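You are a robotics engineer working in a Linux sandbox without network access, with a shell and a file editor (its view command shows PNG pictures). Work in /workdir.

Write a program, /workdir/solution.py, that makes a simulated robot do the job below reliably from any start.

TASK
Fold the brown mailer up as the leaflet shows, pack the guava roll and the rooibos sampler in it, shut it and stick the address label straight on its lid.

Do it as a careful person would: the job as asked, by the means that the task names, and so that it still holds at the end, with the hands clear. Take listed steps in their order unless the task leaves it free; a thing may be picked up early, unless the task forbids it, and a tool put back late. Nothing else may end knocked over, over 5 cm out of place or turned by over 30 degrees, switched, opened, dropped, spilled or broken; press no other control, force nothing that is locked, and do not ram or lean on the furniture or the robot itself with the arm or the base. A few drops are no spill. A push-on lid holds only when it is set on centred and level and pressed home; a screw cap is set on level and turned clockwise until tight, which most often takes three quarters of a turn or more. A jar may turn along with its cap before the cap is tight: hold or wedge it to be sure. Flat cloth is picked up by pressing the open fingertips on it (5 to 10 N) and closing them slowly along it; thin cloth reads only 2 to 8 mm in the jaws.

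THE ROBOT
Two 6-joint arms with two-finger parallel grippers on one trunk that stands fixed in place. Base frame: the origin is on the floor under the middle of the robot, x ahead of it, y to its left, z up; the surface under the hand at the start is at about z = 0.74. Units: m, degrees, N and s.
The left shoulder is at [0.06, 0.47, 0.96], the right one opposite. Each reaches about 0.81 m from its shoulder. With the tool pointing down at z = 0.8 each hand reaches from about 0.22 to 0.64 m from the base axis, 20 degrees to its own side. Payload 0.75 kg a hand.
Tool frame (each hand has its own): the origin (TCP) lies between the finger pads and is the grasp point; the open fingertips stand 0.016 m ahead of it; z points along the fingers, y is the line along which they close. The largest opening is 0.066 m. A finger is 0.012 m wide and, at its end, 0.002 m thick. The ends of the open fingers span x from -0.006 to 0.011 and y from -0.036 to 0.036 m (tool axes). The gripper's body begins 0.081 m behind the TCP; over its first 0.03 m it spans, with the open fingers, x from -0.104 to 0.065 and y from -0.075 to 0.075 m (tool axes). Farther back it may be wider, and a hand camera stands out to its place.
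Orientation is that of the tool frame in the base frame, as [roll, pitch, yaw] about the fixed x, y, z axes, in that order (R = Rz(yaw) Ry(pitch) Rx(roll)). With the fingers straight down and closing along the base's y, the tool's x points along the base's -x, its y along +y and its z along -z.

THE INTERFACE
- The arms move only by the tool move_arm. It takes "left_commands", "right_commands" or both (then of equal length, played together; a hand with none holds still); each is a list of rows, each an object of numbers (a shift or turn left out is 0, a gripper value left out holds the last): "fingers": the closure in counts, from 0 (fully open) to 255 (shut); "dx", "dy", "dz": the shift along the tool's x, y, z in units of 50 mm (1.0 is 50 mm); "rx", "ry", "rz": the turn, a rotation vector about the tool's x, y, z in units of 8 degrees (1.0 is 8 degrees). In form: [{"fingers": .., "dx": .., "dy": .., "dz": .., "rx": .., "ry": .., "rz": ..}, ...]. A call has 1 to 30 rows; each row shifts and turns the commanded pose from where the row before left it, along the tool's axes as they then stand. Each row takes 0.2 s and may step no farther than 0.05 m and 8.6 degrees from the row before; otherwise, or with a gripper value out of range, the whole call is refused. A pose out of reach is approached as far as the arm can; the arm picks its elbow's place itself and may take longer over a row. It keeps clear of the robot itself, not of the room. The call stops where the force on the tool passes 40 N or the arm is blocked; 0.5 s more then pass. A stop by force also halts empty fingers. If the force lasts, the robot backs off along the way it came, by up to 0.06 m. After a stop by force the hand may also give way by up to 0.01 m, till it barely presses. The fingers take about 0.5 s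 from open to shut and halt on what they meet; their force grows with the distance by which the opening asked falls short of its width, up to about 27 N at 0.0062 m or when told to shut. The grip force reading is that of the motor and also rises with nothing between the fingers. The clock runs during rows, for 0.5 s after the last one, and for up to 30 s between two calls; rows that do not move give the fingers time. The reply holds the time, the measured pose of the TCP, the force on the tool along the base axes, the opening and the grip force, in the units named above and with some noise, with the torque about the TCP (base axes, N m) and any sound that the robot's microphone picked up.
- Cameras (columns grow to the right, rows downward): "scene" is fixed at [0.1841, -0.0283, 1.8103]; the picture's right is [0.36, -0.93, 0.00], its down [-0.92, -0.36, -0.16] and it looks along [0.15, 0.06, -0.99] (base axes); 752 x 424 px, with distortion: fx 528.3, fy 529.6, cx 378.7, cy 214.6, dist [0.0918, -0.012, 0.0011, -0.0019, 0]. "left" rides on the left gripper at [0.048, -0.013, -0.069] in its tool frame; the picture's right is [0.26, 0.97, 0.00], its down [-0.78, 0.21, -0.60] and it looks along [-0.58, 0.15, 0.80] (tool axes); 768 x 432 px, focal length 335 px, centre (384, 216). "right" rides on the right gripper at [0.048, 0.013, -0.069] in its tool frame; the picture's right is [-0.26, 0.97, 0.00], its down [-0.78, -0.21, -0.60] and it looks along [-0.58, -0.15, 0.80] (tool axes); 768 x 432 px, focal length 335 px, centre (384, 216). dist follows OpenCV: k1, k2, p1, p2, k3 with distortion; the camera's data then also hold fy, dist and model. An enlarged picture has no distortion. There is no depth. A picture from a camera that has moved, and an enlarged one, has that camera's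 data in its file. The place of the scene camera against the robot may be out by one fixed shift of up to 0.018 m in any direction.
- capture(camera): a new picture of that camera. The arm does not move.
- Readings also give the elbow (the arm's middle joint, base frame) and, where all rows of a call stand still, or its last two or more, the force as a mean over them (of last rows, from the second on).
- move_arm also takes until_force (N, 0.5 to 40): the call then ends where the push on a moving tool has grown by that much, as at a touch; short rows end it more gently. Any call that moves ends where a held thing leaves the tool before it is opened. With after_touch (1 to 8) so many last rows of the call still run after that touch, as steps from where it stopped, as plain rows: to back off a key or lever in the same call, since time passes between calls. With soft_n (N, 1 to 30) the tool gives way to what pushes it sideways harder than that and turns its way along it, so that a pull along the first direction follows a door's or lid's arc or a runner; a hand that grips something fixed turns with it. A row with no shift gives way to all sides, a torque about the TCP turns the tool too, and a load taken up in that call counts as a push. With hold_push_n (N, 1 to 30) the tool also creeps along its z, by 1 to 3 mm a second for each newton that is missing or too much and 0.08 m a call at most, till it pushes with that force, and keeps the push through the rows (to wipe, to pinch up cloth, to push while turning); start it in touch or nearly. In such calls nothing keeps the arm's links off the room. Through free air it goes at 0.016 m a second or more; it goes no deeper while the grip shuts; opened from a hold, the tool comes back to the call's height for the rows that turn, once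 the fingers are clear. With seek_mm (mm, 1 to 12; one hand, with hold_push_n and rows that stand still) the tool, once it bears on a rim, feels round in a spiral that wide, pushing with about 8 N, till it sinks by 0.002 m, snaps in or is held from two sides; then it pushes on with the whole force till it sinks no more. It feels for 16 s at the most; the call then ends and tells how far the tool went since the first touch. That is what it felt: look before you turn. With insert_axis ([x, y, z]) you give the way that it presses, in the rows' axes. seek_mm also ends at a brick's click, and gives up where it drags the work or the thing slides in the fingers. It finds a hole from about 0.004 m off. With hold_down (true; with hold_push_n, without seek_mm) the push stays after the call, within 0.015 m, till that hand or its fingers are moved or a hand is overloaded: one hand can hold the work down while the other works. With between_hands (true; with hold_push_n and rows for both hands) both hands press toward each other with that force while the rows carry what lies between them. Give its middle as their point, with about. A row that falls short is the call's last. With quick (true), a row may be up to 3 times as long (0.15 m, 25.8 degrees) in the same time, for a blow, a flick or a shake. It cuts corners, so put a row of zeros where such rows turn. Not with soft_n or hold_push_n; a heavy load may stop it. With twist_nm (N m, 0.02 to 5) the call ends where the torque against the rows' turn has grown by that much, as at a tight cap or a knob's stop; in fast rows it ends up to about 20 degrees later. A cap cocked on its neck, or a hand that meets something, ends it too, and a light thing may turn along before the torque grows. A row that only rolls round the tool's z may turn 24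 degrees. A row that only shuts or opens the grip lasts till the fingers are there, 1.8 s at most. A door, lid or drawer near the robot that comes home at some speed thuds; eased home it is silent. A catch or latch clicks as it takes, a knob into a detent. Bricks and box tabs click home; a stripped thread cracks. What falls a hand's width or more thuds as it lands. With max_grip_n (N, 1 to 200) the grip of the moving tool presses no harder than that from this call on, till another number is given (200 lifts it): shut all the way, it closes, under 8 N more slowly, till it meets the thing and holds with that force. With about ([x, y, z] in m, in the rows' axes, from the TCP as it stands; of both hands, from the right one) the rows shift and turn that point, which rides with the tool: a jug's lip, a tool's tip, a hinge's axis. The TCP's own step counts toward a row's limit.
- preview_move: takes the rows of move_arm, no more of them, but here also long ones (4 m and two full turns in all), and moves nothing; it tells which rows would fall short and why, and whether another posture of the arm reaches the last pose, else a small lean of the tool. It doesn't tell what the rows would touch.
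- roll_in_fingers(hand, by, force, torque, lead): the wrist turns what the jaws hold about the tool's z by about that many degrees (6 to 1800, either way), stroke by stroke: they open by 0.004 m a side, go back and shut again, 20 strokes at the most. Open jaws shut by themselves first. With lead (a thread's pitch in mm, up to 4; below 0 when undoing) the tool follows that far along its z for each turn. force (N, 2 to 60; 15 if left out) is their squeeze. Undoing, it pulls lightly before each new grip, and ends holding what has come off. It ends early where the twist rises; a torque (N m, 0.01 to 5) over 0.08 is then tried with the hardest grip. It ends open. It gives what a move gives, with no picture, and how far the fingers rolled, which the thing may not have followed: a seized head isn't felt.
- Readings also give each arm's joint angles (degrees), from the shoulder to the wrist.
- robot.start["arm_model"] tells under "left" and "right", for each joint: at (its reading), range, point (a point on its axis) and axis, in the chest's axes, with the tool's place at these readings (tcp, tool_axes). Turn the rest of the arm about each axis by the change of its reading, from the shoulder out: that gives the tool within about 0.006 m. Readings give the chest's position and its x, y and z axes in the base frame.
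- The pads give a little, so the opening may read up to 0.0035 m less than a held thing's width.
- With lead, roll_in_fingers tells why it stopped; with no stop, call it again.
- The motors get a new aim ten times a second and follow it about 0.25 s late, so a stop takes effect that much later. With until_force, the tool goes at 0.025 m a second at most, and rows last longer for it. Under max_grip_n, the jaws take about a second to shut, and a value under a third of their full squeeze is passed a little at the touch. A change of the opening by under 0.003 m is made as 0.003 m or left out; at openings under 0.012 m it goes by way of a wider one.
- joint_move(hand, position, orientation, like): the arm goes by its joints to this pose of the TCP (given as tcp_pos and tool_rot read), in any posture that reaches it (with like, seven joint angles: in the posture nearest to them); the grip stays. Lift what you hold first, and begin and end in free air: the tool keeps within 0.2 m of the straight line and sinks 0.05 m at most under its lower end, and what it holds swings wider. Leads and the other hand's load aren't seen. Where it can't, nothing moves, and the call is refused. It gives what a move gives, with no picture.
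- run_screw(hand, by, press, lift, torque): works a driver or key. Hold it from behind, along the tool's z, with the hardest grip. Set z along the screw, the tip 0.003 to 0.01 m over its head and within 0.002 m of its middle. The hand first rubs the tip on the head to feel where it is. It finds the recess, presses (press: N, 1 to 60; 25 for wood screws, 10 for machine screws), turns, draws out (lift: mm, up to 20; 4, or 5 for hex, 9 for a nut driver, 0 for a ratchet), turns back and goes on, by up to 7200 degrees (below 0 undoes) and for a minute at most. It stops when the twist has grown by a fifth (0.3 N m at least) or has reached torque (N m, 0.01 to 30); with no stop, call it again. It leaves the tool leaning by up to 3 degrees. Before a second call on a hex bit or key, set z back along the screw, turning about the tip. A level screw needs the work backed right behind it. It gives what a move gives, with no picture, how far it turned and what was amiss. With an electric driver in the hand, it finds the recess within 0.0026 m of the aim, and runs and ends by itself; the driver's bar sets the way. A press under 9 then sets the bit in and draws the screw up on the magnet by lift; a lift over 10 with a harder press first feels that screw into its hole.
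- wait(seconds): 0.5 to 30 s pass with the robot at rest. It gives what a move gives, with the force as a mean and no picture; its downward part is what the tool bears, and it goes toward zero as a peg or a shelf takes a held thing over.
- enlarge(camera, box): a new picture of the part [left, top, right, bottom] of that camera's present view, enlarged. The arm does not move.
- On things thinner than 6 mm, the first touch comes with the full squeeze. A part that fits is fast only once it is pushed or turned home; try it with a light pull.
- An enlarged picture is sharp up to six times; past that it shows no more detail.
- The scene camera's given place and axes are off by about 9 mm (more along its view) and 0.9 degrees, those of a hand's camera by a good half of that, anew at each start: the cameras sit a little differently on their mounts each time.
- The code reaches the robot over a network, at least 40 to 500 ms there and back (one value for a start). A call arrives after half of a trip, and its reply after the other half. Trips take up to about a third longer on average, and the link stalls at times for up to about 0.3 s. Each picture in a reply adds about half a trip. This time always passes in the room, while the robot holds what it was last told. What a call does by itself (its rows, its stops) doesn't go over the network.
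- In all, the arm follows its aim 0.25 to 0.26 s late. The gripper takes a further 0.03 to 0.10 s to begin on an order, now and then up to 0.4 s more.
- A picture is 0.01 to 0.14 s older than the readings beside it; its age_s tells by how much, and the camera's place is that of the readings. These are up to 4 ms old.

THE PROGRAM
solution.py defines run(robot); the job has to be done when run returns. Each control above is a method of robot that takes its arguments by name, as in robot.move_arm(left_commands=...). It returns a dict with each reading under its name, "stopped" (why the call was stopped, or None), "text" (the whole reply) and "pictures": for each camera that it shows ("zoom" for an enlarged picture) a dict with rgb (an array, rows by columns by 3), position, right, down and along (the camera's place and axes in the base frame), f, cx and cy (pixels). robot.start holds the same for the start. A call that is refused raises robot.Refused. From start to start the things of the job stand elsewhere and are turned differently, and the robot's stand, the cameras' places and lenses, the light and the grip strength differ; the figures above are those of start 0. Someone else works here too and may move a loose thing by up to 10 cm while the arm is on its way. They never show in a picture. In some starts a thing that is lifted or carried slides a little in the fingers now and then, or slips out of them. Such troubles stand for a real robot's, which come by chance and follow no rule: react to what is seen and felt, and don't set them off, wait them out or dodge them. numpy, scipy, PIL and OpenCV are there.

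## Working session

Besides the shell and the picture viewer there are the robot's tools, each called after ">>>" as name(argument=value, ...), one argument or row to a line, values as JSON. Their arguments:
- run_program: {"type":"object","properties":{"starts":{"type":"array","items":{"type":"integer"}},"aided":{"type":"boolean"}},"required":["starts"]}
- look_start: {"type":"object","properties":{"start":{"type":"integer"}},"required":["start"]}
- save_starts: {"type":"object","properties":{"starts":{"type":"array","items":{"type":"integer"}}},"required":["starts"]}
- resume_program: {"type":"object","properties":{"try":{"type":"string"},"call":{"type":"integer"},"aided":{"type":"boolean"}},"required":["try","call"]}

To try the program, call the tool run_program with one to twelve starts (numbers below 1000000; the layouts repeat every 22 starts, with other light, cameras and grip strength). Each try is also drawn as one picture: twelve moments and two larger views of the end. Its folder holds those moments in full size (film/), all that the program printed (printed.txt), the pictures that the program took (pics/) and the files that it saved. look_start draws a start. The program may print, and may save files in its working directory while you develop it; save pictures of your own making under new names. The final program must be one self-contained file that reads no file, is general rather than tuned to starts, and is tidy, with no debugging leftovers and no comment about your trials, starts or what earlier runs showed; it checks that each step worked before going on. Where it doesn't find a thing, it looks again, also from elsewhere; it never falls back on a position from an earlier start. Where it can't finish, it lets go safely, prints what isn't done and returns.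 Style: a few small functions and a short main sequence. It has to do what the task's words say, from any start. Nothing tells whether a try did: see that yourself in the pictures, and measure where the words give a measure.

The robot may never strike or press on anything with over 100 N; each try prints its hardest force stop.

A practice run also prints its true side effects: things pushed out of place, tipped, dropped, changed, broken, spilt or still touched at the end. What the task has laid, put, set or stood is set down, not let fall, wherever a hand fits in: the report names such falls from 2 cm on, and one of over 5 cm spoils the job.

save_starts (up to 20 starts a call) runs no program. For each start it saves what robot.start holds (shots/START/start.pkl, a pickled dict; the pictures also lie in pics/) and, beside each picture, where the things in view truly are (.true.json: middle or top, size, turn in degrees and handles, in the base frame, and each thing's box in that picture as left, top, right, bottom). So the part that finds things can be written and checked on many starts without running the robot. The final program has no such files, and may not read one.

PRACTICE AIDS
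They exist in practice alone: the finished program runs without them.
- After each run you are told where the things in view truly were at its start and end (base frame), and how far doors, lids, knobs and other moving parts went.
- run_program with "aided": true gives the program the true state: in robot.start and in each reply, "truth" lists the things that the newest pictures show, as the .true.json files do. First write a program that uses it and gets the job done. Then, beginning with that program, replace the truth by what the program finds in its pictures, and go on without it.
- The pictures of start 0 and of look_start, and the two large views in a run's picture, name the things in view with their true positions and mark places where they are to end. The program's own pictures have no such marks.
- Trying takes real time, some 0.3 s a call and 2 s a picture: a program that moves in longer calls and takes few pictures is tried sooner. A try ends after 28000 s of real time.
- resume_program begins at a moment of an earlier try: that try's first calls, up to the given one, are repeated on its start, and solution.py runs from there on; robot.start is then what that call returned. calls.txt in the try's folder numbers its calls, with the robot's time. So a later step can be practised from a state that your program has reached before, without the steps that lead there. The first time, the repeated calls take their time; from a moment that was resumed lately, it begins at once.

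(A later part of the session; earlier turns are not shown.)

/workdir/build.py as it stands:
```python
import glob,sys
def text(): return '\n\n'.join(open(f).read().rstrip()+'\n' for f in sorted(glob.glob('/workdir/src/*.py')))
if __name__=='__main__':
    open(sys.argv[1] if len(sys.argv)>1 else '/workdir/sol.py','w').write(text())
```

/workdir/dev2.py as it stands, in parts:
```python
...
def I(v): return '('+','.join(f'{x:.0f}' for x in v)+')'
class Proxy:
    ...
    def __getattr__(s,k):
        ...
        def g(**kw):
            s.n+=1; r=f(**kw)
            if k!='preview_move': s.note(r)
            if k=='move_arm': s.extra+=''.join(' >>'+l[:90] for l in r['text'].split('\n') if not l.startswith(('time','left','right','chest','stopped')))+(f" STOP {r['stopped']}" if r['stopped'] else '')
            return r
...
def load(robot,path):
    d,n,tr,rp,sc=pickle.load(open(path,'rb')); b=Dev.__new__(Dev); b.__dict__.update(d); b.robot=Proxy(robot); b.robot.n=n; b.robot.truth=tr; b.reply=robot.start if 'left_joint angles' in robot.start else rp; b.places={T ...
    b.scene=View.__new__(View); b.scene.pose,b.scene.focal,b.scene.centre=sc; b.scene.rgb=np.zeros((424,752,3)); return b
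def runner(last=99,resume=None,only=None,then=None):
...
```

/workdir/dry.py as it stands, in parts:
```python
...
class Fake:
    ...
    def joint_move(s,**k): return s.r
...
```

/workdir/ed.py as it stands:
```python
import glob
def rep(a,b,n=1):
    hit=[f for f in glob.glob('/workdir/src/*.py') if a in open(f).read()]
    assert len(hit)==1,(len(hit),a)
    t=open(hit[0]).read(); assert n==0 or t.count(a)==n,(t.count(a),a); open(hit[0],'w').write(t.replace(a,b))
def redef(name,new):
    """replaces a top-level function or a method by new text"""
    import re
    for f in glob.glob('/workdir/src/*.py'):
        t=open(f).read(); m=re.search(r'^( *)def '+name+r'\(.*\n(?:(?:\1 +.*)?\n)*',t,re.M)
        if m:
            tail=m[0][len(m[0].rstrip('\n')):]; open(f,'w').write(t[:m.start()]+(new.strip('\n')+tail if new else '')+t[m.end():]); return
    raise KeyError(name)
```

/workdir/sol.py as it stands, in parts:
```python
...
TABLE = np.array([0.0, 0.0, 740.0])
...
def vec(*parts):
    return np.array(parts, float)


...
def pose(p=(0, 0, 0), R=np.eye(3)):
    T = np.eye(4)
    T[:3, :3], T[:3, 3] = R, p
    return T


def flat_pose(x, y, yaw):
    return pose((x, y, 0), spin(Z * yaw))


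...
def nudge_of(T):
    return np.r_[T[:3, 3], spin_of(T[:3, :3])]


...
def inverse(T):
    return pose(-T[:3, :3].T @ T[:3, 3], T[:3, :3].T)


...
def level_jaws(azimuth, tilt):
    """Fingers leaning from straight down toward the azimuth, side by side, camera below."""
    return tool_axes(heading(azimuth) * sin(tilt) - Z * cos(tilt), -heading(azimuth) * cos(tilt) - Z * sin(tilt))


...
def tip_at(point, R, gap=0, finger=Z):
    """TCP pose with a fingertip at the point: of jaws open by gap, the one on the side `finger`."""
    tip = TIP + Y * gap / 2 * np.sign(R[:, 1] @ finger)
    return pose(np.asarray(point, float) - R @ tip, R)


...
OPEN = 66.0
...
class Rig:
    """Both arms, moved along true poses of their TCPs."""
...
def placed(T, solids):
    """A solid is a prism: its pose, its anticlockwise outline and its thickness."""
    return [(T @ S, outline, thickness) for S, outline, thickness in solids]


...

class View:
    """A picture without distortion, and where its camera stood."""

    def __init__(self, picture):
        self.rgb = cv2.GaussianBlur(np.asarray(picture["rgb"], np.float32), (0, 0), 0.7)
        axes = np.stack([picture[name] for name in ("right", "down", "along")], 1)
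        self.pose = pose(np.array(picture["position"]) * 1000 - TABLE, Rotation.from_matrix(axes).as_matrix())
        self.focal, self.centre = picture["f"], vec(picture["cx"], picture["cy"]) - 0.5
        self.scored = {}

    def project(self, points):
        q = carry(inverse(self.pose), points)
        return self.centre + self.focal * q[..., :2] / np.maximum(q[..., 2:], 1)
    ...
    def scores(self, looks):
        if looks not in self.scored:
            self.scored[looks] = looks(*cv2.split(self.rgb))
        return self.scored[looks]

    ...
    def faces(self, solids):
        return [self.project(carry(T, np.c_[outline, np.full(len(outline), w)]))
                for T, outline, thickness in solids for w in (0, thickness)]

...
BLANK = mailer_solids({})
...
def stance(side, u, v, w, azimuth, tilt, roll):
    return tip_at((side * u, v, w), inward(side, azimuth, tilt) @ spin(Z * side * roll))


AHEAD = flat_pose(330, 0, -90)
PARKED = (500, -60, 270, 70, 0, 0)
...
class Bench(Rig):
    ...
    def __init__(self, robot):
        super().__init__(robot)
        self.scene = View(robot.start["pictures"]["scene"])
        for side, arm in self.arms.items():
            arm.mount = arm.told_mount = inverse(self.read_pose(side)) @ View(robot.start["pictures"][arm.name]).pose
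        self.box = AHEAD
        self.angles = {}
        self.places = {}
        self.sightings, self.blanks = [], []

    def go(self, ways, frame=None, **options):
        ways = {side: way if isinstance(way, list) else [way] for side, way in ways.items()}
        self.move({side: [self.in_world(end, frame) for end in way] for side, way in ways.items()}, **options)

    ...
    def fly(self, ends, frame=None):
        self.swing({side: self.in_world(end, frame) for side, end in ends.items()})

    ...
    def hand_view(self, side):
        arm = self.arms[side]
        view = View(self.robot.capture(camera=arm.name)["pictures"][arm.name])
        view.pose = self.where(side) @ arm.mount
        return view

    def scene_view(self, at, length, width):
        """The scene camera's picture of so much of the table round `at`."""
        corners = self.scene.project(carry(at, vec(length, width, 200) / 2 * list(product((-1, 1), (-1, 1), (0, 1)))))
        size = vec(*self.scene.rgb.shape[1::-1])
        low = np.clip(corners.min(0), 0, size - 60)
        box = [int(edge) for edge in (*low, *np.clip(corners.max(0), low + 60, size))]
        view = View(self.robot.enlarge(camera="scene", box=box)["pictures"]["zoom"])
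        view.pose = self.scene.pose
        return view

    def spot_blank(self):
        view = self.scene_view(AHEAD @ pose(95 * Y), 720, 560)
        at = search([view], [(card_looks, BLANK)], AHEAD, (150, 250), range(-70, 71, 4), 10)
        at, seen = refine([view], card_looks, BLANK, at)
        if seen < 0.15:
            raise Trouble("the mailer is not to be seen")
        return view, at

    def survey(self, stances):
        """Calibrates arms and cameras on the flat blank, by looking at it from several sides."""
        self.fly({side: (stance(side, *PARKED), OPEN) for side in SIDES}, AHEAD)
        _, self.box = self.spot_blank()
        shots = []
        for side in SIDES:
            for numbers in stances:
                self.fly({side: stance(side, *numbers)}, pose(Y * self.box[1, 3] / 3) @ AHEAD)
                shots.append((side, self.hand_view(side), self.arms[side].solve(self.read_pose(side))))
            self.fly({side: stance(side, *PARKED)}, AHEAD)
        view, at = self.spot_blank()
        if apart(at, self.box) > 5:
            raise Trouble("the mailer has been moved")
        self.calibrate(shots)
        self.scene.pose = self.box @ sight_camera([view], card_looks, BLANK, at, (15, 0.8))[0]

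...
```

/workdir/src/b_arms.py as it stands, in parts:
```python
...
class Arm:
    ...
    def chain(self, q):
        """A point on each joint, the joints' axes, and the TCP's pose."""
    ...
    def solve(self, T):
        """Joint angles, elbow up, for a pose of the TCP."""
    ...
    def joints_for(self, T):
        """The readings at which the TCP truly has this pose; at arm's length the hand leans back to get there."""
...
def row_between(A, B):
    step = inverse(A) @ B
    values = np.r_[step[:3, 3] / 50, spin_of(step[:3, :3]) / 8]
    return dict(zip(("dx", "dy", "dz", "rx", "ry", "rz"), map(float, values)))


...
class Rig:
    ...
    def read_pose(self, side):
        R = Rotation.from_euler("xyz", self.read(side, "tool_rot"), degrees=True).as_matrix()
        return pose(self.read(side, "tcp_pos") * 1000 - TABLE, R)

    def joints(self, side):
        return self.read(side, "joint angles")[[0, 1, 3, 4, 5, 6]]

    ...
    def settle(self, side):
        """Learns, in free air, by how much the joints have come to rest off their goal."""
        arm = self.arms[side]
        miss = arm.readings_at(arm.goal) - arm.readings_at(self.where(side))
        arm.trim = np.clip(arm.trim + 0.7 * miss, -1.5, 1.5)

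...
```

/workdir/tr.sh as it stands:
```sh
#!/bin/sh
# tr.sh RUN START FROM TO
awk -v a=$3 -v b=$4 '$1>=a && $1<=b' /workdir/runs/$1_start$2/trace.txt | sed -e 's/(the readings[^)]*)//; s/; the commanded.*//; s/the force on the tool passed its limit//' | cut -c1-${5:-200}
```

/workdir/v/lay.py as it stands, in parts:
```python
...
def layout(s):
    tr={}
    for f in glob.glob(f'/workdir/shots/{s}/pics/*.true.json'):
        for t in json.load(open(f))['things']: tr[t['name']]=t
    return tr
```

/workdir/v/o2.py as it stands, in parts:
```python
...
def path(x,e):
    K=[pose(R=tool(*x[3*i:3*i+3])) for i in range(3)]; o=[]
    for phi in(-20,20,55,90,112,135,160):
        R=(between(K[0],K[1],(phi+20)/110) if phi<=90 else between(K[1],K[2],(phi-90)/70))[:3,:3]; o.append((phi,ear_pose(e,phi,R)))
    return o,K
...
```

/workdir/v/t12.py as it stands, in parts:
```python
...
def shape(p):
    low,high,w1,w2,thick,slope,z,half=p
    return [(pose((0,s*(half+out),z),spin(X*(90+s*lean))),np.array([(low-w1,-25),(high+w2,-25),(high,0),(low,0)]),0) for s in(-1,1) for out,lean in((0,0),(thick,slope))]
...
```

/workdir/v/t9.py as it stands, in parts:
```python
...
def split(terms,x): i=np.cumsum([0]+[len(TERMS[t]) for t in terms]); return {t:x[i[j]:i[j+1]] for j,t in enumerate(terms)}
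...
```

```bash
cd /workdir && ./tr.sh 063 112 134 145 150; ls runs/063_start112/film; for s in 110 111 116; do grep -h "raise_bac:96[4789]\|raise_bac:971\|raise_bac:980\|crease_fr:956" runs/063_start$s/trace.txt | cut -c1-150; done; cat v/s_back.py | head -40
```

```text
134 raise_bac:972 R(197,-0,114)e(-3,-0,1)F(-1,-0,-8)g66.0 B(11,-26,16,8)t6 
135 stand_by:749 R(254,-24,161)e(-1,-0,1)F(-4,9,-2)g66.0 B(10,-26,15,7)t6 bW=43 
136 raise_bac:974 L(-109,61,145)e(-2,-2,-1)F(6,8,-8)g1.7 B(7,-24,20,7)t8 Lid=38 
137 raise_bac:976 L(-108,59,143)e(-1,-4,-2)F(-3,-12,5)g1.7 B(-4,-37,18,-1)t7 LG=6 
138 raise_bac:977 L(-108,62,131)e(-1,-1,1)F(-4,-7,5)g1.7 B(-4,-36,13,-2)t5 bW=48 
139 let_go:754 L(-108,62,131)e(-1,-1,1)F(-4,-8,5)g1.7 B(-4,-36,13,-2)t5 
140 let_go:756 L(-108,62,131)e(-1,-1,1)F(-3,-5,4)g26.9 B(-4,-35,1,-3) LoW=0 
141 let_go:758 L(-178,52,149)e(1,-5,-0)F(4,10,-8)g26.9 B(-4,-35,1,-3) 
142 stand_by:749 L(-255,-21,161)e(-0,-1,1)F(1,4,-4)g66.0 B(-4,-35,1,-3) 
145 raise_bac:980 LOOK [-0.6 -2.6  1.1] 0.86 wallb=49 lid=34 wallf=23 wingL=7 | LG=7
145 !! Trying to raise the back wall: the back wall does not stand
00_0s.png
01_27s.png
02_51s.png
03_79s.png
04_99s.png
05_119s.png
06_149s.png
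07_180s.png
08_221s.png
09_263s.png
10_335s.png
11_383s.png
113 crease_fr:956 LOOK [ 1.2 -1.7  0.3] 0.73 wallb=8 lid=6 wallf=20 wingL=37 | LG=37 Lid=8 bW=4
114 raise_bac:964 R(199,-1,102)e(-1,-1,2)F(7,-10,-0)g65.7 B(-1,3,2,-0)t1 
118 raise_bac:967 L(-107,-36,90)e(-0,14,17)F(-14,2,13)g1.9 B(4,3,2,-0)t1 LG=-6 LoW=0 
119 raise_bac:968 B(4,4,2,-0) LbE=-3 RbE=-3 
120 raise_bac:971 L(-104,82,132)e(3,19,2)F(-10,-8,6)g1.9 B(4,4,4,-0)t2 LG=6 Lid=2 
132 raise_bac:980 LOOK [ 2.5 -2.4  0.2] 0.73 wallb=70 lid=3 wallf=22 wingL=10 | LG=9
120 crease_fr:956 LOOK [-2.4  1.2 -0.3] 0.71 wallb=9 lid=5 wallf=19 wingL=39 | LG=38 Lid=8 bW=4
121 raise_bac:964 R(192,3,107)e(-8,3,7)F(8,-8,-1)g65.7 B(2,-0,3,0)t1 
125 raise_bac:967 L(-108,-53,79)e(-1,-3,6)F(-1,2,11)g2.3 B(4,-10,2,2) LG=-7 LoW=0 RoW=0 
126 raise_bac:968 B(4,-9,2,2) LbE=-6 RbE=-6 
127 raise_bac:971 L(-110,58,128)e(-3,-5,-3)F(-8,-9,7)g1.9 B(4,-10,4,2)t1 LG=3 LbE=-1 RbE=-1 
140 raise_bac:980 LOOK [-1.5  0.5  0.1] 0.83 wallb=79 lid=4 wallf=21 wingL=11 | LG=10
112 crease_fr:956 LOOK [-0.9  7.1  0.1] 0.92 wallb=7 lid=7 wallf=21 wingL=38 | LG=37 Lid=9 bW=5
113 raise_bac:964 R(198,-0,103)e(-2,-0,3)F(9,-9,-0)g65.9 B(1,-7,2,0) 
117 raise_bac:967 L(-112,-44,78)e(-5,6,4)F(-12,1,14)g2.7 B(3,-5,1,-1) LG=-3 LbE=-3 RbE=-3 
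118 raise_bac:968 B(3,-4,2,-1) LbE=-13 RbE=-13 
119 raise_bac:971 L(-110,66,130)e(-3,3,0)F(-7,-9,9)g2.0 B(3,-4,2,-1) LG=7 LbE=-1 Lid=0 RbE=-1 
131 raise_bac:980 LOOK [-1.7  7.6  0.4] 0.95 wallb=84 lid=1 wallf=21 wingL=11 | LG=10
import sys; sys.path.insert(0,'/workdir')
from ops import *
def main(b):
    R1=level_jaws(150,40)
    b.fly({1:(tip_at((35,185,100),R1),0),-1:tip_at((-145,180,100),stacked_jaws(0,8,-Y))})
    b.zoom((-50,100,40),450); b.locate()
    press(b,1,(35,185),R1,0,4.5); b.locate()
    edge_lift(b,-1,(-82.3,185),-X,50,-Y,1.5)
    R=stacked_jaws(0,52,Y); H=vec(-82.3,185,1.5); P=lambda t,r:tip_at(arc(H,-X,t,r),R,OPEN,-X)
    lift_off(b,-1,60); b.fly({-1:pose(Z*70)@P(15,68)}); b.go({-1:[P(15,68),P(4,62)]}); b.go({-1:P(2,42)},stride=6,tag='under')
    b.go({-1:[P(15,40),P(28,36),P(36,24)]},stride=6,tag='up')
    b.go({-1:(wing_pose(0,0,38,0),0)},stride=11,rest=2,tag='pinch')
    lift_off(b,1); b.fly({1:tip_at((205,0,70),level_jaws(0,0))}); press(b,1,(205,0),level_jaws(0,0),OPEN,3); b.say('held',1); b.locate(); b.mark('pinched')
    for w,l,g,dl in((15,12,28,5),(30,25,15,10),(60,52,0,14),(90,82,-4,14),(120,112,-8,14),(140,132,-8,14),(152,144,-8,14)):
        b.go({-1:wing_pose(w,l,g,dl)},tag=f'{w} {l} {g}',stride=15)
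    b.zoom((-50,20,40),520)
    b.wait(8); b.say('wait')
    b.go({-1:[wing_pose(w,l,-8,14) for w,l in((140,132),(120,112),(105,97),(90,84))]},tag='back')
    b.jaws(-1,25); b.go({-1:wing_pose(90,84,0,14,d=85)},tag='out',rest=3)
    b.zoom((-50,60,40),450); b.mark('backwall')
run=runner(main)
```

```bash
cd /workdir && ./tr.sh 063 115 28 38 150;  ./tr.sh 063 115 95 116 150; ./tr.sh 063 115 134 144 130; ./tr.sh 063 111 268 273 130
```

```text
28 find:843 R(255,89,269)e(1,0,-1)F(-7,6,4)g66.0 B(-2,-2,1,-0) 
30 find:844 SPOT addre True (295,-541,-102) true (296,-539,75,-101,0)
31 find:843 L(-445,-299,267)e(-0,-1,-3)F(-2,9,5)g66.0 B(-2,-2,1,-0) 
33 find:844 SPOT guava True (531,205,27) true (528,207,8,27,0)
34 shove:862 L(-374,74,120)e(1,1,1)F(0,-15,1)g0.0 B(-2,-2,1,-0) 
35 shove:863 L(-373,73,28)e(2,-0,-1)F(-1,-2,5)g0.0 B(-2,-2,1,-0) 
36 shove:865 L(-413,50,13)e(13,5,4)F(6,26,-10)g0.0 B(-2,-2,1,-0) 
37 shove:866 L(-401,37,21)e(0,0,0)F(-0,4,3)g0.0 B(-2,-2,1,-0)  >>stops so far: 1, the hardest at 40 N STOP stopped in row 5 (left hand):  at 40 N 
37 !! Trying to find the other things and make room: stopped in row 5 (left hand):  at 40 N 
38 let_go:754 L(-402,37,21)e(-0,0,-1)F(-0,11,-8)g0.0 B(-2,-2,1,-0)  >>stops so far: 1, the hardest at 40 N
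95 CAL 3.4 1.4 -0.4 [-1.7 -0.3 -0.3  5.9 -1.   1.5] [-1.2 -0.6 -0.2  2.5  0.5 -1. ] [4.6 1.8 1.8 2.1 2.2 0.9 0.8 0.8 1.1 1.  2.6 1.6 1.9 1.5 2.1 1.8 1
95 ## 4 raise the back wall t=197 box (318,-69,-95)
98 raise_bac:961 LOOK [ 3.1  1.6 -0.4] 0.98 wallb=-0 |
99 pinch_fla:922 R(36,190,110)e(1,5,0)F(9,-10,3)g0.0 B(-3,-2,2,1)  >>stops so far: 1, the hardest at 40 N
100 press:737 R(34,189,12)e(-1,4,0)F(7,-7,8)g0.0 B(-3,-2,2,1)  >>stops so far: 1, the hardest at 40 N
101 press:738 R(33,190,6)e(-2,5,1)F(8,-7,8)g0.0 B(-3,-2,2,1)  >>stops so far: 1, the hardest at 40 N
102 press:739 R(33,191,6)e(-2,6,2)F(2,-2,16)g0.0 B(-3,-2,2,1)  >>stops so far: 1, the hardest at 40 N
105 pinch_fla:925 LOOK [ 3.2  2.1 -0.2] 0.88 wallb=-0 lid=1 |
106 pinch_fla:926 L(-116,187,102)e(-3,2,-0)F(-14,-20,-0)g65.8 B(-3,-2,2,0)  >>stops so far: 1, the hardest at 40 N
107 pinch_fla:927 L(-117,187,22)e(-4,2,-1)F(2,4,5)g65.8 B(-3,-2,2,0)  >>stops so far: 1, the hardest at 40 N
108 pinch_fla:929 L(-117,182,9)e(-4,-3,-0)F(4,8,18)g66.0 B(-3,-2,2,0)  >>stops so far: 1, the hardest at 40 N
109 pinch_fla:930 L(-100,190,10)e(-13,5,1)F(2,11,12)g66.0 B(-4,-1,2,-1)  >>stops so far: 1, the hardest at 40 N
110 pinch_fla:931 L(-110,183,45)e(-4,-2,-6)F(1,2,-7)g65.8 B(-4,-1,2,-1)  >>stops so far: 1, the hardest at 40 N
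111 pinch_fla:932 L(-111,183,104)e(-5,-2,-6)F(15,21,-2)g65.8 B(-4,-1,2,-1)  >>stops so far: 1, the hardest at 40 N
113 pinch_fla:933 L(-127,185,109)e(0,-2,-6)F(9,17,-6)g65.8 B(-4,-1,2,-1)  >>stops so far: 1, the hardest at 40 N >>stops so far: 1, the hardest at 40 
114 pinch_fla:934 L(-122,187,28)e(2,-1,-4)F(-8,-14,6)g65.8 B(-4,-1,2,-1)  >>stops so far: 1, the hardest at 40 N
115 pinch_fla:935 L(-81,186,40)e(1,-1,-5)F(-10,-14,6)g65.8 B(-4,-1,2,-1)  >>stops so far: 1, the hardest at 40 N
116 pinch_fla:936 L(-99,185,15)e(1,-1,-4)F(-6,-11,5)g0.0 B(-4,-1,2,-1)  >>stops so far: 1, the hardest at 40 N
116 !! Trying to raise the back wall: the fingers do not have the wing
134 pinch_fla:926 L(-117,183,96)e(-4,-2,-6)F(-15,-22,-1)g66.0 B(-3,-2,2,0)  >>stops so far: 1, the hardest at 40 N
135 pinch_fla:927 L(-117,183,18)e(-4,-2,-6)F(3,5,4)g66.0 B(-3,-2,2,0)  >>stops so far: 1, the hardest at 40 N
136 pinch_fla:929 L(-118,183,9)e(-6,-2,-0)F(2,6,18)g66.0 B(-3,-2,2,0)  >>stops so far: 1, the hardest at 40 N
137 pinch_fla:930 L(-99,191,10)e(-12,6,1)F(-10,-5,13)g66.0 B(-4,-1,2,0)  >>stops so far: 1, the hardest at 40 N
138 pinch_fla:931 L(-110,182,41)e(-3,-3,-9)F(1,-0,-7)g66.0 B(-5,-1,2,-1)  >>stops so far: 1, the hardest at 40 N
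139 pinch_fla:932 L(-111,181,96)e(-4,-4,-15)F(9,10,-5)g66.0 B(-5,-1,2,-1)  >>stops so far: 1, the hardest at 40 N
141 pinch_fla:933 L(-128,184,103)e(-0,-3,-12)F(8,17,-6)g66.0 B(-5,-1,2,-1)  >>stops so far: 1, the hardest at 40 N >>stops so far:
142 pinch_fla:934 L(-124,186,26)e(-0,-1,-5)F(-10,-16,11)g65.8 B(-5,-1,2,-1)  >>stops so far: 1, the hardest at 40 N
143 pinch_fla:935 L(-107,200,27)e(-25,12,-18)F(-24,-18,8)g66.0 B(-6,3,2,-2)  >>stops so far: 1, the hardest at 40 N
144 pinch_fla:936 L(-101,183,8)e(-1,-2,-11)F(-7,-11,5)g0.0 B(-4,7,2,-3) LG=3  >>stops so far: 1, the hardest at 40 N
144 !! Trying to raise the back wall: the fingers do not have the wing
268 raise_sid:1094 R(191,-4,98)e(2,1,4)F(8,-9,0)g66.1 B(1,2,1,2) 
269 raise_sid:1096 R(196,-3,31)e(-0,2,5)F(-3,3,4)g66.1 B(1,2,1,2) 
270 raise_sid:1096 R(197,-3,21)e(-0,3,7)F(-1,2,4)g66.1 B(1,2,1,2) 
271 raise_sid:1098 R(196,-6,8)e(-1,-0,4)F(8,-7,3)g66.1 B(1,2,1,2) 
272 raise_sid:1099 R(170,-4,10)e(-4,2,7)F(10,-9,3)g66.1 B(1,2,1,2) 
273 raise_sid:1101 R(56,0,127)e(1,3,8)F(15,-9,-2)g66.1 B(1,2,1,2) 
```

```bash
cd /workdir && cat mont.py | head -20; ls runs/063_start129/pics | head -12
```

```text
import cv2, numpy as np, sys
def mont(files, out, cols=2, scale=1.0, labels=None):
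    ims=[cv2.imread(f) if isinstance(f,str) else f for f in files]
    h=max(i.shape[0] for i in ims); w=max(i.shape[1] for i in ims)
    rows=(len(ims)+cols-1)//cols
    M=np.zeros((rows*h,cols*w,3),np.uint8)
    for k,i in enumerate(ims):
        i=i.copy()
        if labels is not None:
            cv2.putText(i,str(labels[k]),(5,20),0,0.6,(0,0,255),2)
        M[(k//cols)*h:(k//cols)*h+i.shape[0],(k%cols)*w:(k%cols)*w+i.shape[1]]=i
    if scale!=1: M=cv2.resize(M,None,fx=scale,fy=scale,interpolation=cv2.INTER_AREA if scale<1 else cv2.INTER_CUBIC)
    cv2.imwrite(out,M)
if __name__=="__main__":
    mont(sys.argv[4:],sys.argv[1],int(sys.argv[2]),float(sys.argv[3]),[f.split('/')[-1] for f in sys.argv[4:]])
000_left.json
000_left.png
000_right.json
000_right.png
000_scene.json
000_scene.png
002_zoom.json
002_zoom.png
010_zoom.json
010_zoom.png
018_zoom.json
018_zoom.png
```

```bash
cd /workdir && python mont.py pics/m1.png 2 0.7 runs/063_start129/pics/000_scene.png runs/063_start129/pics/002_zoom.png; ./tr.sh 063 110 117 124 120; grep -h "stand_by" runs/063_start111/trace.txt | grep -o "^[0-9]* \|R([^F]*" | paste - - | grep R | head -12 | tr '\n' ' '
```

```text
117 press:739 R(199,-1,3)e(-1,-1,-0)F(-0,2,17)g65.7 B(-1,2,2,-0) RoW=0 
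118 raise_bac:967 L(-107,-36,90)e(-0,14,17)F(-14,2,13)g1.9 B(4,3,2,-0)t1 LG=-6 LoW=0 
119 raise_bac:968 B(4,4,2,-0) LbE=-3 RbE=-3 
120 raise_bac:971 L(-104,82,132)e(3,19,2)F(-10,-8,6)g1.9 B(4,4,4,-0)t2 LG=6 Lid=2 
121 raise_bac:972 R(201,0,114)e(1,0,1)F(-0,-2,-8)g65.7 B(4,5,4,-0)t1 
122 stand_by:749 R(250,-56,161)e(0,1,1)F(-6,11,1)g65.7 B(4,5,4,-0)t1 bW=76 
123 raise_bac:974 L(-105,82,141)e(3,19,-5)F(6,7,-10)g1.9 B(4,4,9,-0)t5 bW=72 
124 raise_bac:976 L(-110,79,127)e(-3,16,-18)F(-3,-12,4)g1.9 B(-5,-8,2,-6) LG=10 bW=75 
53 	R(253,-18,161)e(-2,2,1) 117 	R(252,-10,165)e(-3,2,5) 129 	R(251,-25,165)e(-3,3,5) R(250,2,166)e(-6,3,6)	157  R(251,10,175)e(-4,6,15)	242  R(257,-26,162)e(2,-2,2)	379  382 	R(257,-19,164)e(2,0,4) R(256,-7,164)e(1,2,4)	507  510 	R(258,-2,163)e(2,1,3) 
```

View /workdir/pics/m1.png

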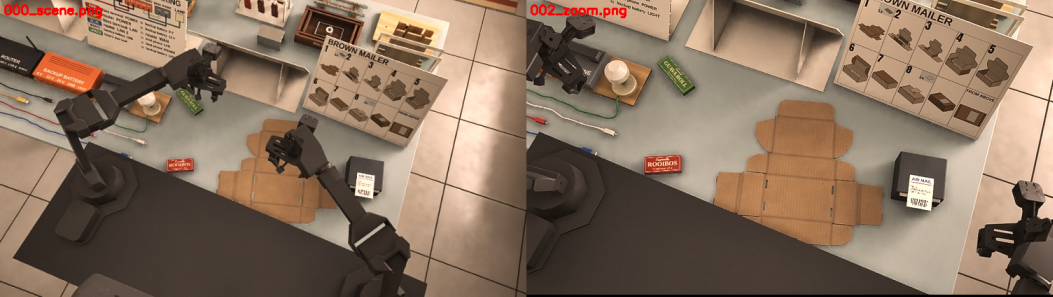

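```bash
cd /workdir && sed -i "s/'chest','stopped'/'chest','stop'/" dev2.py && cat > v/drift.py <<'E'
import sys,glob,os,pickle; sys.path.insert(0,'/workdir'); os.chdir('/tmp')
from dev2 import *
d=sys.argv[1]; s=int(sys.argv[2]); lo,hi=map(int,sys.argv[3:5]); prev=None
for f in sorted(glob.glob(f'/workdir/runs/{d}/ck/*.pkl'),key=lambda f:int(f.split('/')[-1][:-4])):
    D,n,tr,rp,_=pickle.load(open(f,'rb')); a=D['arms'][s]
    if not lo<=n<=hi or (prev is not None and np.allclose(prev,a.command)): continue
    prev=a.command; b=Rig.__new__(Rig); b.arms=D['arms']; b.reply=rp
    q=b.joints(s); qc=a.solve(a.command); qg=a.joints_for(a.goal)
    print(n,'q',I(q),'miss',(qg+a.trim-q).round(1),'trim',a.trim.round(1),'xyz',I(a.chain(q)[2][:3,3]-a.chain(qg+a.trim)[2][:3,3]))
E
python v/drift.py 063_start111 1 76 160
```

```text
78 q (66,18,107,-45,31,-112) miss [-0.1 -0.1  0.4 -0.3 -0.2  0.1] trim [0. 0. 0. 0. 0. 0.] xyz (0,2,1)
80 q (54,32,86,-1,53,-107) miss [-0.2  0.   0.2  0.6 -0.1 -0.2] trim [0. 0. 0. 0. 0. 0.] xyz (1,1,1)
82 q (33,18,119,32,33,-81) miss [-0.3 -0.   0.3 -0.4  0.2  0.2] trim [0. 0. 0. 0. 0. 0.] xyz (1,3,1)
84 q (-5,-27,123,-5,84,-24) miss [ 0.5 -0.3 -0.2 -1.   0.1  0.7] trim [0. 0. 0. 0. 0. 0.] xyz (-0,2,-3)
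89 q (41,36,85,24,24,-40) miss [-0.1  0.2 -0.1 -0.   0.1  0.1] trim [0. 0. 0. 0. 0. 0.] xyz (-1,0,2)
90 q (41,47,85,47,15,-64) miss [ 0.1  0.1  0.1 -0.1 -0.3  0.3] trim [0. 0. 0. 0. 0. 0.] xyz (1,-0,1)
91 q (42,48,85,48,15,-65) miss [-0.2 -0.   0.4  0.7 -0.3 -0.7] trim [0. 0. 0. 0. 0. 0.] xyz (-0,3,2)
92 q (41,48,85,48,15,-64) miss [-0.1 -0.1  0.6  1.5 -0.5 -1.5] trim [0. 0. 0. 0. 0. 0.] xyz (0,2,1)
107 q (41,42,86,36,19,-52) miss [ 0.1 -0.1  0.2 -0.2 -0.4  0.4] trim [0. 0. 0. 0. 0. 0.] xyz (0,-0,-0)
108 q (71,41,76,-6,62,-106) miss [-0.   0.   0.8  0.4 -0.5 -0.1] trim [0. 0. 0. 0. 0. 0.] xyz (2,3,4)
109 q (71,46,77,-6,57,-106) miss [-0.1 -0.1  0.1  0.7  0.  -0.2] trim [0. 0. 0. 0. 0. 0.] xyz (1,0,-1)
110 q (71,46,77,-6,57,-106) miss [-0.2 -0.2  0.2  0.7 -0.4 -0. ] trim [0. 0. 0. 0. 0. 0.] xyz (-0,-1,-1)
111 q (71,46,77,-6,57,-106) miss [-0.1 -0.   0.2  0.6 -0.5  0.1] trim [0. 0. 0. 0. 0. 0.] xyz (0,-1,0)
115 q (71,41,76,-6,62,-106) miss [-0.   0.4  1.1  0.6 -0.2 -0. ] trim [0. 0. 0. 0. 0. 0.] xyz (4,6,9)
117 q (38,-5,125,4,52,-46) miss [ 0.3  0.6  0.2 -1.1  0.5  1.2] trim [0. 0. 0. 0. 0. 0.] xyz (2,3,5)
121 q (44,13,113,-5,52,133) miss [-0.2  0.7  0.5 -0.9  0.6  0.5] trim [0. 0. 0. 0. 0. 0.] xyz (2,7,6)
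122 q (44,25,116,-5,38,133) miss [-0.3  0.7  0.6 -0.8  0.   0.6] trim [0. 0. 0. 0. 0. 0.] xyz (3,8,7)
123 q (44,26,116,-5,37,133) miss [-0.3  0.6  0.5 -0.8 -0.1  0.6] trim [0. 0. 0. 0. 0. 0.] xyz (2,7,6)
124 q (44,28,116,-5,36,133) miss [-0.3 -0.3  0.5 -0.9 -0.1  0.5] trim [0. 0. 0. 0. 0. 0.] xyz (-1,5,-1)
128 q (44,12,112,-5,55,132) miss [-0.2  0.9  0.3 -1.2  0.2  0.7] trim [0. 0. 0. 0. 0. 0.] xyz (-0,6,7)
129 q (35,-5,125,4,53,-50) miss [ 0.5  0.6  0.2 -1.3  0.5  1.6] trim [0. 0. 0. 0. 0. 0.] xyz (2,3,4)
148 q (74,34,86,-44,46,-8) miss [-0.2  0.8  0.3  0.1 -0.2 -0.2] trim [0. 0. 0. 0. 0. 0.] xyz (-1,3,10)
149 q (75,42,86,-51,39,1) miss [-0.4  0.7  0.7  0.2 -0.5 -0.1] trim [0. 0. 0. 0. 0. 0.] xyz (-0,6,11)
150 q (73,43,86,-50,38,-0) miss [-0.6  1.   0.3  0.  -0.2 -0.2] trim [0. 0. 0. 0. 0. 0.] xyz (-3,6,11)
151 q (63,46,75,-42,38,-18) miss [-0.7  1.6  0.5 -0.2 -0.5  0.5] trim [0. 0. 0. 0. 0. 0.] xyz (-3,9,19)
153 q (70,35,83,-42,45,-14) miss [-0.1  0.9  0.3 -0.1  0.1  0.3] trim [0. 0. 0. 0. 0. 0.] xyz (-0,4,11)
154 q (24,5,112,5,57,-61) miss [-0.1  0.2  0.9 -0.9 -0.2  0.9] trim [0. 0. 0. 0. 0. 0.] xyz (3,5,6)
```

```bash
cd /workdir && cat > solution.py <<'E'
import sys; sys.path.insert(0,'/workdir')
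from dev2 import *
def odd(r): return [l[:300] for l in r['text'].split('\n') if l.split(':')[0] not in r], {k:v for k,v in r.items() if not k.startswith(('left_','right_','chest','text','pictures','truth'))}
def main(b):
    s=1; a=b.arms[s]; r=b.robot
    def off(tag): print(tag,nudge_of(inverse(a.command)@b.read_pose(s)),b.reply['time'])
    b.fly({-1:(stance(-1,*PARKED),OPEN)},AHEAD)
    G=tip_at((-10,-72,50),level_jaws(-90,0)); b.fly({s:(G,0)}); off('a')
    print(odd(r.preview_move(right_commands=[{'dz':0.1}])))
    for d in (20,40,60,80):
        print(d,odd(r.preview_move(right_commands=[row_between(a.command,pose((-d,0,-45))@a.command)]))[0])
    b.go({s:pose((0,-60,0))@G}); print(odd(b.reply)); off('in')
    b.go({s:G}); off('back')
    T=a.command
    for k in range(2):
        b.reply=r.joint_move(hand='right',position=list((T[:3,3]+TABLE)/1000),orientation=list(Rotation.from_matrix(T[:3,:3]).as_euler('xyz',degrees=True)),like=list(b.reply['right_joint angles'])); print(odd(b.reply)); off('jm')
        b.go({s:pose((0,30,30))@G}); off('on'); b.go({s:G}); off('again'); T=a.command
run=runner(only=main)
E
```

```text
(no output)
```

>>> run_program(
  starts=[21],
  aided=true,
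)

```text
start 21: the program ran to its end; ended at 17 s after 15 calls; force stops 0; side effects: none; picture: runs/064_start21/film.png
truly, at the start (base frame, m): brown mailer middle [0.325, -0.013, 0.741], turned -91.0 degrees; guava roll middle [0.374, 0.287, 0.748], turned 177.0 degrees; brown mailer inside top [0.329, -0.013, 0.743], turned -91.0 degrees; rooibos sampler middle [0.407, 0.42, 0.749], turned 110.0 degrees; address label middle [0.282, -0.319, 0.815], turned -119.0 degrees; brown mailer right outer wall middle [0.322, -0.136, 0.741], turned to -0.0 degrees (shut 90.0, open 0.0); brown mailer back wall middle [0.411, -0.015, 0.741], turned to -0.0 degrees (shut 90.0, open 0.0); brown mailer right back ear middle [0.407, -0.13, 0.741], turned to 0.0 degrees (shut 90.0, open 0.0); brown mailer right wall top middle [0.322, -0.169, 0.741], turned to 0.0 degrees (shut 90.0, open 0.0); brown mailer front wall middle [0.239, -0.011, 0.741], turned to 0.0 degrees (shut 90.0, open 0.0); brown mailer right front ear middle [0.238, -0.126, 0.741], turned to -0.0 degrees (shut 90.0, open 0.0); brown mailer right inner wall middle [0.321, -0.201, 0.741], turned to 0.0 degrees (shut 90.0, open 0.0); brown mailer right lid wing middle [0.494, -0.12, 0.741], turned to 0.0 degrees (shut 90.0, open 0.0); brown mailer lid middle [0.496, -0.017, 0.741], turned to -0.0 degrees (shut 90.0, open 0.0); brown mailer left outer wall middle [0.328, 0.11, 0.741], turned to -0.0 degrees (shut 90.0, open 0.0); brown mailer left back ear middle [0.412, 0.1, 0.741], turned to 0.0 degrees (shut 90.0, open 0.0)
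truly, at the end (base frame, m): brown mailer middle [0.325, -0.013, 0.741], turned -91.0 degrees; guava roll middle [0.374, 0.287, 0.748], turned 177.0 degrees; rooibos sampler middle [0.407, 0.42, 0.749], turned 110.0 degrees; address label middle [0.282, -0.319, 0.815], turned -119.0 degrees; brown mailer front wall middle [0.239, -0.011, 0.741], turned to 0.0 degrees (shut 90.0, open 0.0); brown mailer left front ear middle [0.243, 0.104, 0.741], turned to -0.0 degrees (shut 90.0, open 0.0); brown mailer right front ear middle [0.238, -0.126, 0.741], turned to -0.0 degrees (shut 90.0, open 0.0); brown mailer left outer wall middle [0.328, 0.11, 0.741], turned to -0.0 degrees (shut 90.0, open 0.0); brown mailer right outer wall middle [0.322, -0.136, 0.741], turned to -0.0 degrees (shut 90.0, open 0.0); brown mailer left wall top middle [0.329, 0.143, 0.741], turned to 0.0 degrees (shut 90.0, open 0.0); brown mailer back wall middle [0.411, -0.015, 0.741], turned to -0.0 degrees (shut 90.0, open 0.0); brown mailer right wall top middle [0.322, -0.169, 0.741], turned to 0.0 degrees (shut 90.0, open 0.0); brown mailer left inner wall middle [0.329, 0.175, 0.741], turned to 0.0 degrees (shut 90.0, open 0.0); brown mailer left back ear middle [0.412, 0.1, 0.741], turned to 0.0 degrees (shut 90.0, open 0.0); brown mailer right back ear middle [0.407, -0.13, 0.741], turned to 0.0 degrees (shut 90.0, open 0.0); brown mailer right inner wall middle [0.321, -0.201, 0.741], turned to 0.0 degrees (shut 90.0, open 0.0)
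truly, parts that move: brown mailer right outer wall turns from 90 (shut) to 0 (open) degrees: -0 at the start, -0 to -0 on the way, -0 at the end; brown mailer back wall turns from 90 (shut) to 0 (open) degrees: -0 at the start, -0 to -0 on the way, -0 at the end; brown mailer right back ear turns from 90 (shut) to 0 (open) degrees: 0 at the start, 0 to 0 on the way, 0 at the end; brown mailer right wall top turns from 90 (shut) to 0 (open) degrees: 0 at the start, 0 to 0 on the way, 0 at the end; brown mailer front wall turns from 90 (shut) to 0 (open) degrees: 0 at the start, 0 to 0 on the way, 0 at the end; brown mailer right front ear turns from 90 (shut) to 0 (open) degrees: -0 at the start, -0 to -0 on the way, -0 at the end; brown mailer right inner wall turns from 90 (shut) to 0 (open) degrees: 0 at the start, 0 to 0 on the way, 0 at the end; brown mailer right lid wing turns from 90 (shut) to 0 (open) degrees: 0 at the start, 0 to 0 on the way, 0 at the end
a [ 3.4 -1.8 -9.1  0.6  0.5  0.5] 8.2
([], {'stopped': None, 'every row is in reach': ''})
20 []
40 []
60 []
80 []
([], {'stopped': None, 'time': 10.2, "right joints allow a turn about the tool's z of": [280.0, -70.0]})
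in [ 3.   3.7 12.6 -1.6  0.1  0.1] 10.2
back [ 0.6 -0.7 -3.6  0.4  0.5  0. ] 11.2
([], {'stopped': None, 'time': 12.1})
jm [-0.7  1.4  3.8 -0.5 -0.   0. ] 12.1
on [-3.4  8.5 23.5 -2.5 -1.  -0. ] 13.1
again [ 1.6  4.8  6.3 -0.8 -0.2  0.1] 14.1
([], {'stopped': None, 'time': 14.9})
jm [ 0.1  4.1  7.  -1.1 -0.4 -0. ] 14.9
on [-7.5  9.  28.1 -2.7 -1.1 -0. ] 16.0
again [-2.5  5.6  7.4 -1.1 -0.3  0.2] 17.0
```

```bash
cd /workdir
sed -n 70,200p dry2.py; cat v/lay.py | head -30
```

```text
                        for o,(T,h) in O.items():
                            if o in s.gone or (fin and o in s.target): continue
                            d=sdist(P,T,h)
                            if d<10: note(at,f'{nm}.{p}/{o}',d,s.L)
                    if sw or 'pick' in at or 'pack' in at or 'shove' in at:
                        for name in PANELS:
                            if abs(PP[name]-np.eye(4)).max()<.01 or np.linalg.norm(P.mean(0)-carry(s.box@PP[name],[*np.mean(PANELS[name][3],0),0]))>260: continue
                            d=check.panel_dist(P,name,s.box@PP[name]).min()
                            if d<14: note(at,f'{nm}.{p}/{check.nm(name)}',d,s.L)
            A,B=(np.vstack(list(C[k].values()))[::2] for k in SIDES); d=cKDTree(A).query(B,distance_upper_bound=30)[0].min()
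            if d<20: note(at,'hands',d,s.L)
        try: Rig.move(s,ways,**kw)
        except Trouble as e:
            if 'swing' in str(e): note(at,'FLIP',0,s.L)
            for k in tr: s.arms[k].goal,s.arms[k].gap=tr[k][-1]
sol.sight_camera=lambda *a,**k:(np.eye(4),)
def one(L):
    REP.clear(); b=Dry(L); lo,hi=map(int,os.environ.get('ST','0-99').split('-'))
    for i,(what,f,*a) in enumerate(STEPS):
        b.target=[o for o in('guava','rooibos','label') if o in what and 'find' not in what]; keep=set(REP)
        if i>hi: break
        try: f(b,*a)
        except Trouble as e: note(what,str(e),0,L)
        b.gone|=set(b.target)
        if i<lo: REP.clear()
    return b.ys,dict(REP)
if __name__=='__main__':
    from multiprocessing import Pool
    Ls=[int(x) for x in sys.argv[1:]] or list(range(22)); R=Pool(2).map(one,Ls); ALL={}
    print(*[f'{L}:{r[0]}' for L,r in zip(Ls,R)] if os.environ.get('YS') else '')
    for _,r in R:
        for at in r:
            for w in r[at]: ALL.setdefault(at,{}).setdefault(w,{}).update(r[at][w])
    for at in sorted(ALL,key=lambda a:int(a.split(':')[1].split('>')[0]) if ':' in a else 0):
        print(at,*[f"{w}={min(v.values()):.0f}@{min(v,key=v.get)}"+(f'x{len(v)}' if len(v)>1 else '') for w,v in ALL[at].items()])
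import sys; sys.path.insert(0,'/workdir')
import json,glob
from sol import *
def layout(s):
    tr={}
    for f in glob.glob(f'/workdir/shots/{s}/pics/*.true.json'):
        for t in json.load(open(f))['things']: tr[t['name']]=t
    return tr
```

```bash
cd /workdir && cat > v/wb.py <<'E'
import sys,glob,json,pickle; sys.path[:0]=['/workdir','/workdir/v']
from sol import *
from lay import layout
np.set_printoptions(suppress=True,linewidth=200,precision=2)
rows=[]
for d in sorted(glob.glob('/workdir/shots/*'))+sorted(glob.glob('/workdir/runs/063_*')):
    s=int(d.split('/')[-1].split('start')[-1]); m=layout(s%22)['brown mailer']; T=flat_pose(*np.array(m['centre'][:2])*1000,m['yaw']); o=[]
    for cam in('scene','left','right'):
        f=glob.glob(f'{d}/pics/000_{cam}.png')[0]; j=json.load(open(f[:-3]+'json')); j['rgb']=cv2.imread(f)[...,::-1]; v=View(j)
        M=np.zeros(v.rgb.shape[:2],np.uint8)
        for face in v.faces(placed(T,BLANK)): cv2.fillPoly(M,[np.round(face).astype(np.int32)],1)
        k=lambda n:np.ones((n,n),np.uint8); n=15 if cam=='scene' else 60
        ring=(cv2.dilate(M,k(2*n))>0)&(cv2.dilate(M,k(n))==0)&(v.rgb[...,1]>90); ins=(cv2.erode(M,k(n//2))>0)&(v.rgb[...,0]>80)
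        if ins.sum()<300 or ring.sum()<100: continue
        t,c=np.median(v.rgb[ring],0),np.median(v.rgb[ins],0); rows.append((s,cam,t,c,v.rgb))
pickle.dump(rows,open('/tmp/wb.pkl','wb'))
A=np.array([[t[1],np.log(t[0]/t[1]),np.log(t[2]/t[1]),c[1]/t[1],np.log(c[0]/c[1]*t[1]/t[0]),np.log(c[2]/c[1]*t[1]/t[2])] for _,_,t,c,_ in rows])
print(len(A)); print(np.percentile(A,[0,5,25,50,75,95,100],axis=0))
print([(r[0],r[1]) for r,a in zip(rows,A) if a[1]-a[2]>.15])
E
python v/wb.py
```

```text
117
[[101.09  -0.15  -0.31   0.62   0.06  -0.35]
 [137.99  -0.11  -0.1    0.69   0.21  -0.31]
 [153.8   -0.08  -0.06   0.78   0.25  -0.3 ]
 [164.58  -0.06  -0.03   0.81   0.27  -0.3 ]
 [181.39  -0.03  -0.01   0.85   0.28  -0.29]
 [205.53  -0.01   0.03   0.91   0.29  -0.27]
 [216.64   0.08   0.06   0.99   0.31  -0.01]]
[(0, 'scene'), (129, 'scene')]
```

```bash
cd /workdir && python - <<'E'
from ed import *
rep('''class View:
    """A picture without distortion, and where its camera stood."""

    def __init__(self, picture):
''','''def balance(views):
    """Sets the colour gain of the camera that took these views, by the grey table and the brown card in them."""
    pixels = np.vstack([view.rgb[::6, ::6].reshape(-1, 3) for view in views]) + 1
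    pixels = pixels[pixels[:, 1] > 0.4 * np.percentile(pixels[:, 1], 90)]
    tints = np.log(pixels[:, ::2] / pixels[:, 1:2])

    def like(tint):
        return np.abs(tints - tint).max(1) < 0.035

    table = max(tints[::len(tints) // 150 + 1], key=lambda tint: like(tint).sum() * like(tint + (0.27, -0.3)).sum())
    views[0].gain[:] = vec(158, 168, 163) / np.median(pixels[like(table)], 0)


class View:
    """A picture without distortion, its camera's colour gain, and where that camera stood."""

    def __init__(self, picture, gain):
        self.gain = gain
''')
rep('looks(*cv2.split(self.rgb))','looks(*cv2.split(self.rgb * self.gain))')
rep('''        self.scene = View(robot.start["pictures"]["scene"])
        for side, arm in self.arms.items():
            arm.mount = arm.told_mount = inverse(self.read_pose(side)) @ View(robot.start["pictures"][arm.name]).pose
''','''        self.cameras = {name: View(picture, np.ones(3, np.float32)) for name, picture in robot.start["pictures"].items()}
        self.scene = self.cameras["scene"]
        for side, arm in self.arms.items():
            arm.mount = arm.told_mount = inverse(self.read_pose(side)) @ self.cameras[arm.name].pose
''')
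rep('View(self.robot.capture(camera=arm.name)["pictures"][arm.name])','View(self.robot.capture(camera=arm.name)["pictures"][arm.name], self.cameras[arm.name].gain)')
rep('box=box)["pictures"]["zoom"])','box=box)["pictures"]["zoom"], self.scene.gain)')
rep('''720, 560)
''','''720, 560)
        balance([view])
''')
rep('''            self.fly({side: stance(side, *PARKED)}, AHEAD)
''','''            balance([view for s, view, _ in shots if s == side])
            self.fly({side: stance(side, *PARKED)}, AHEAD)
''')
E
python build.py; cat > v/wb2.py <<'E'
import sys,glob,json,pickle,time; sys.path[:0]=['/workdir','/workdir/v']
from sol import *
np.set_printoptions(suppress=True,linewidth=200,precision=2)
E=[]
for s,cam,t,c,rgb in pickle.load(open('/tmp/wb.pkl','rb')):
    v=View.__new__(View); v.rgb=rgb; v.gain=np.ones(3); t0=time.time(); balance([v]); e=t*v.gain; E.append([e[1],np.log(e[0]/e[1]),np.log(e[2]/e[1]),time.time()-t0])
    if abs(E[-1][1]+.06)>.04 or abs(E[-1][2]+.03)>.04: print(s,cam,t,v.gain)
print(np.percentile(E,[0,5,50,95,100],axis=0))
E
python v/wb2.py
```

```text
0 scene [184.27 170.38 124.78] [0.89 0.9  0.91]
11 right [175.59 184.37 182.25] [1.03 1.   0.95]
15 right [182.85 184.3  176.48] [0.93 0.91 0.86]
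2 right [214.32 216.64 204.57] [0.8  0.81 0.81]
37 right [170.43 172.12 153.47] [1.27 1.25 1.27]
6 right [169.06 171.04 158.54] [0.89 0.92 0.92]
[[144.51  -0.08  -0.3    0.05]
 [152.6   -0.07  -0.06   0.06]
 [168.16  -0.06  -0.03   0.08]
 [181.35  -0.03  -0.02   0.09]
 [214.49   0.07  -0.01   0.09]]
```

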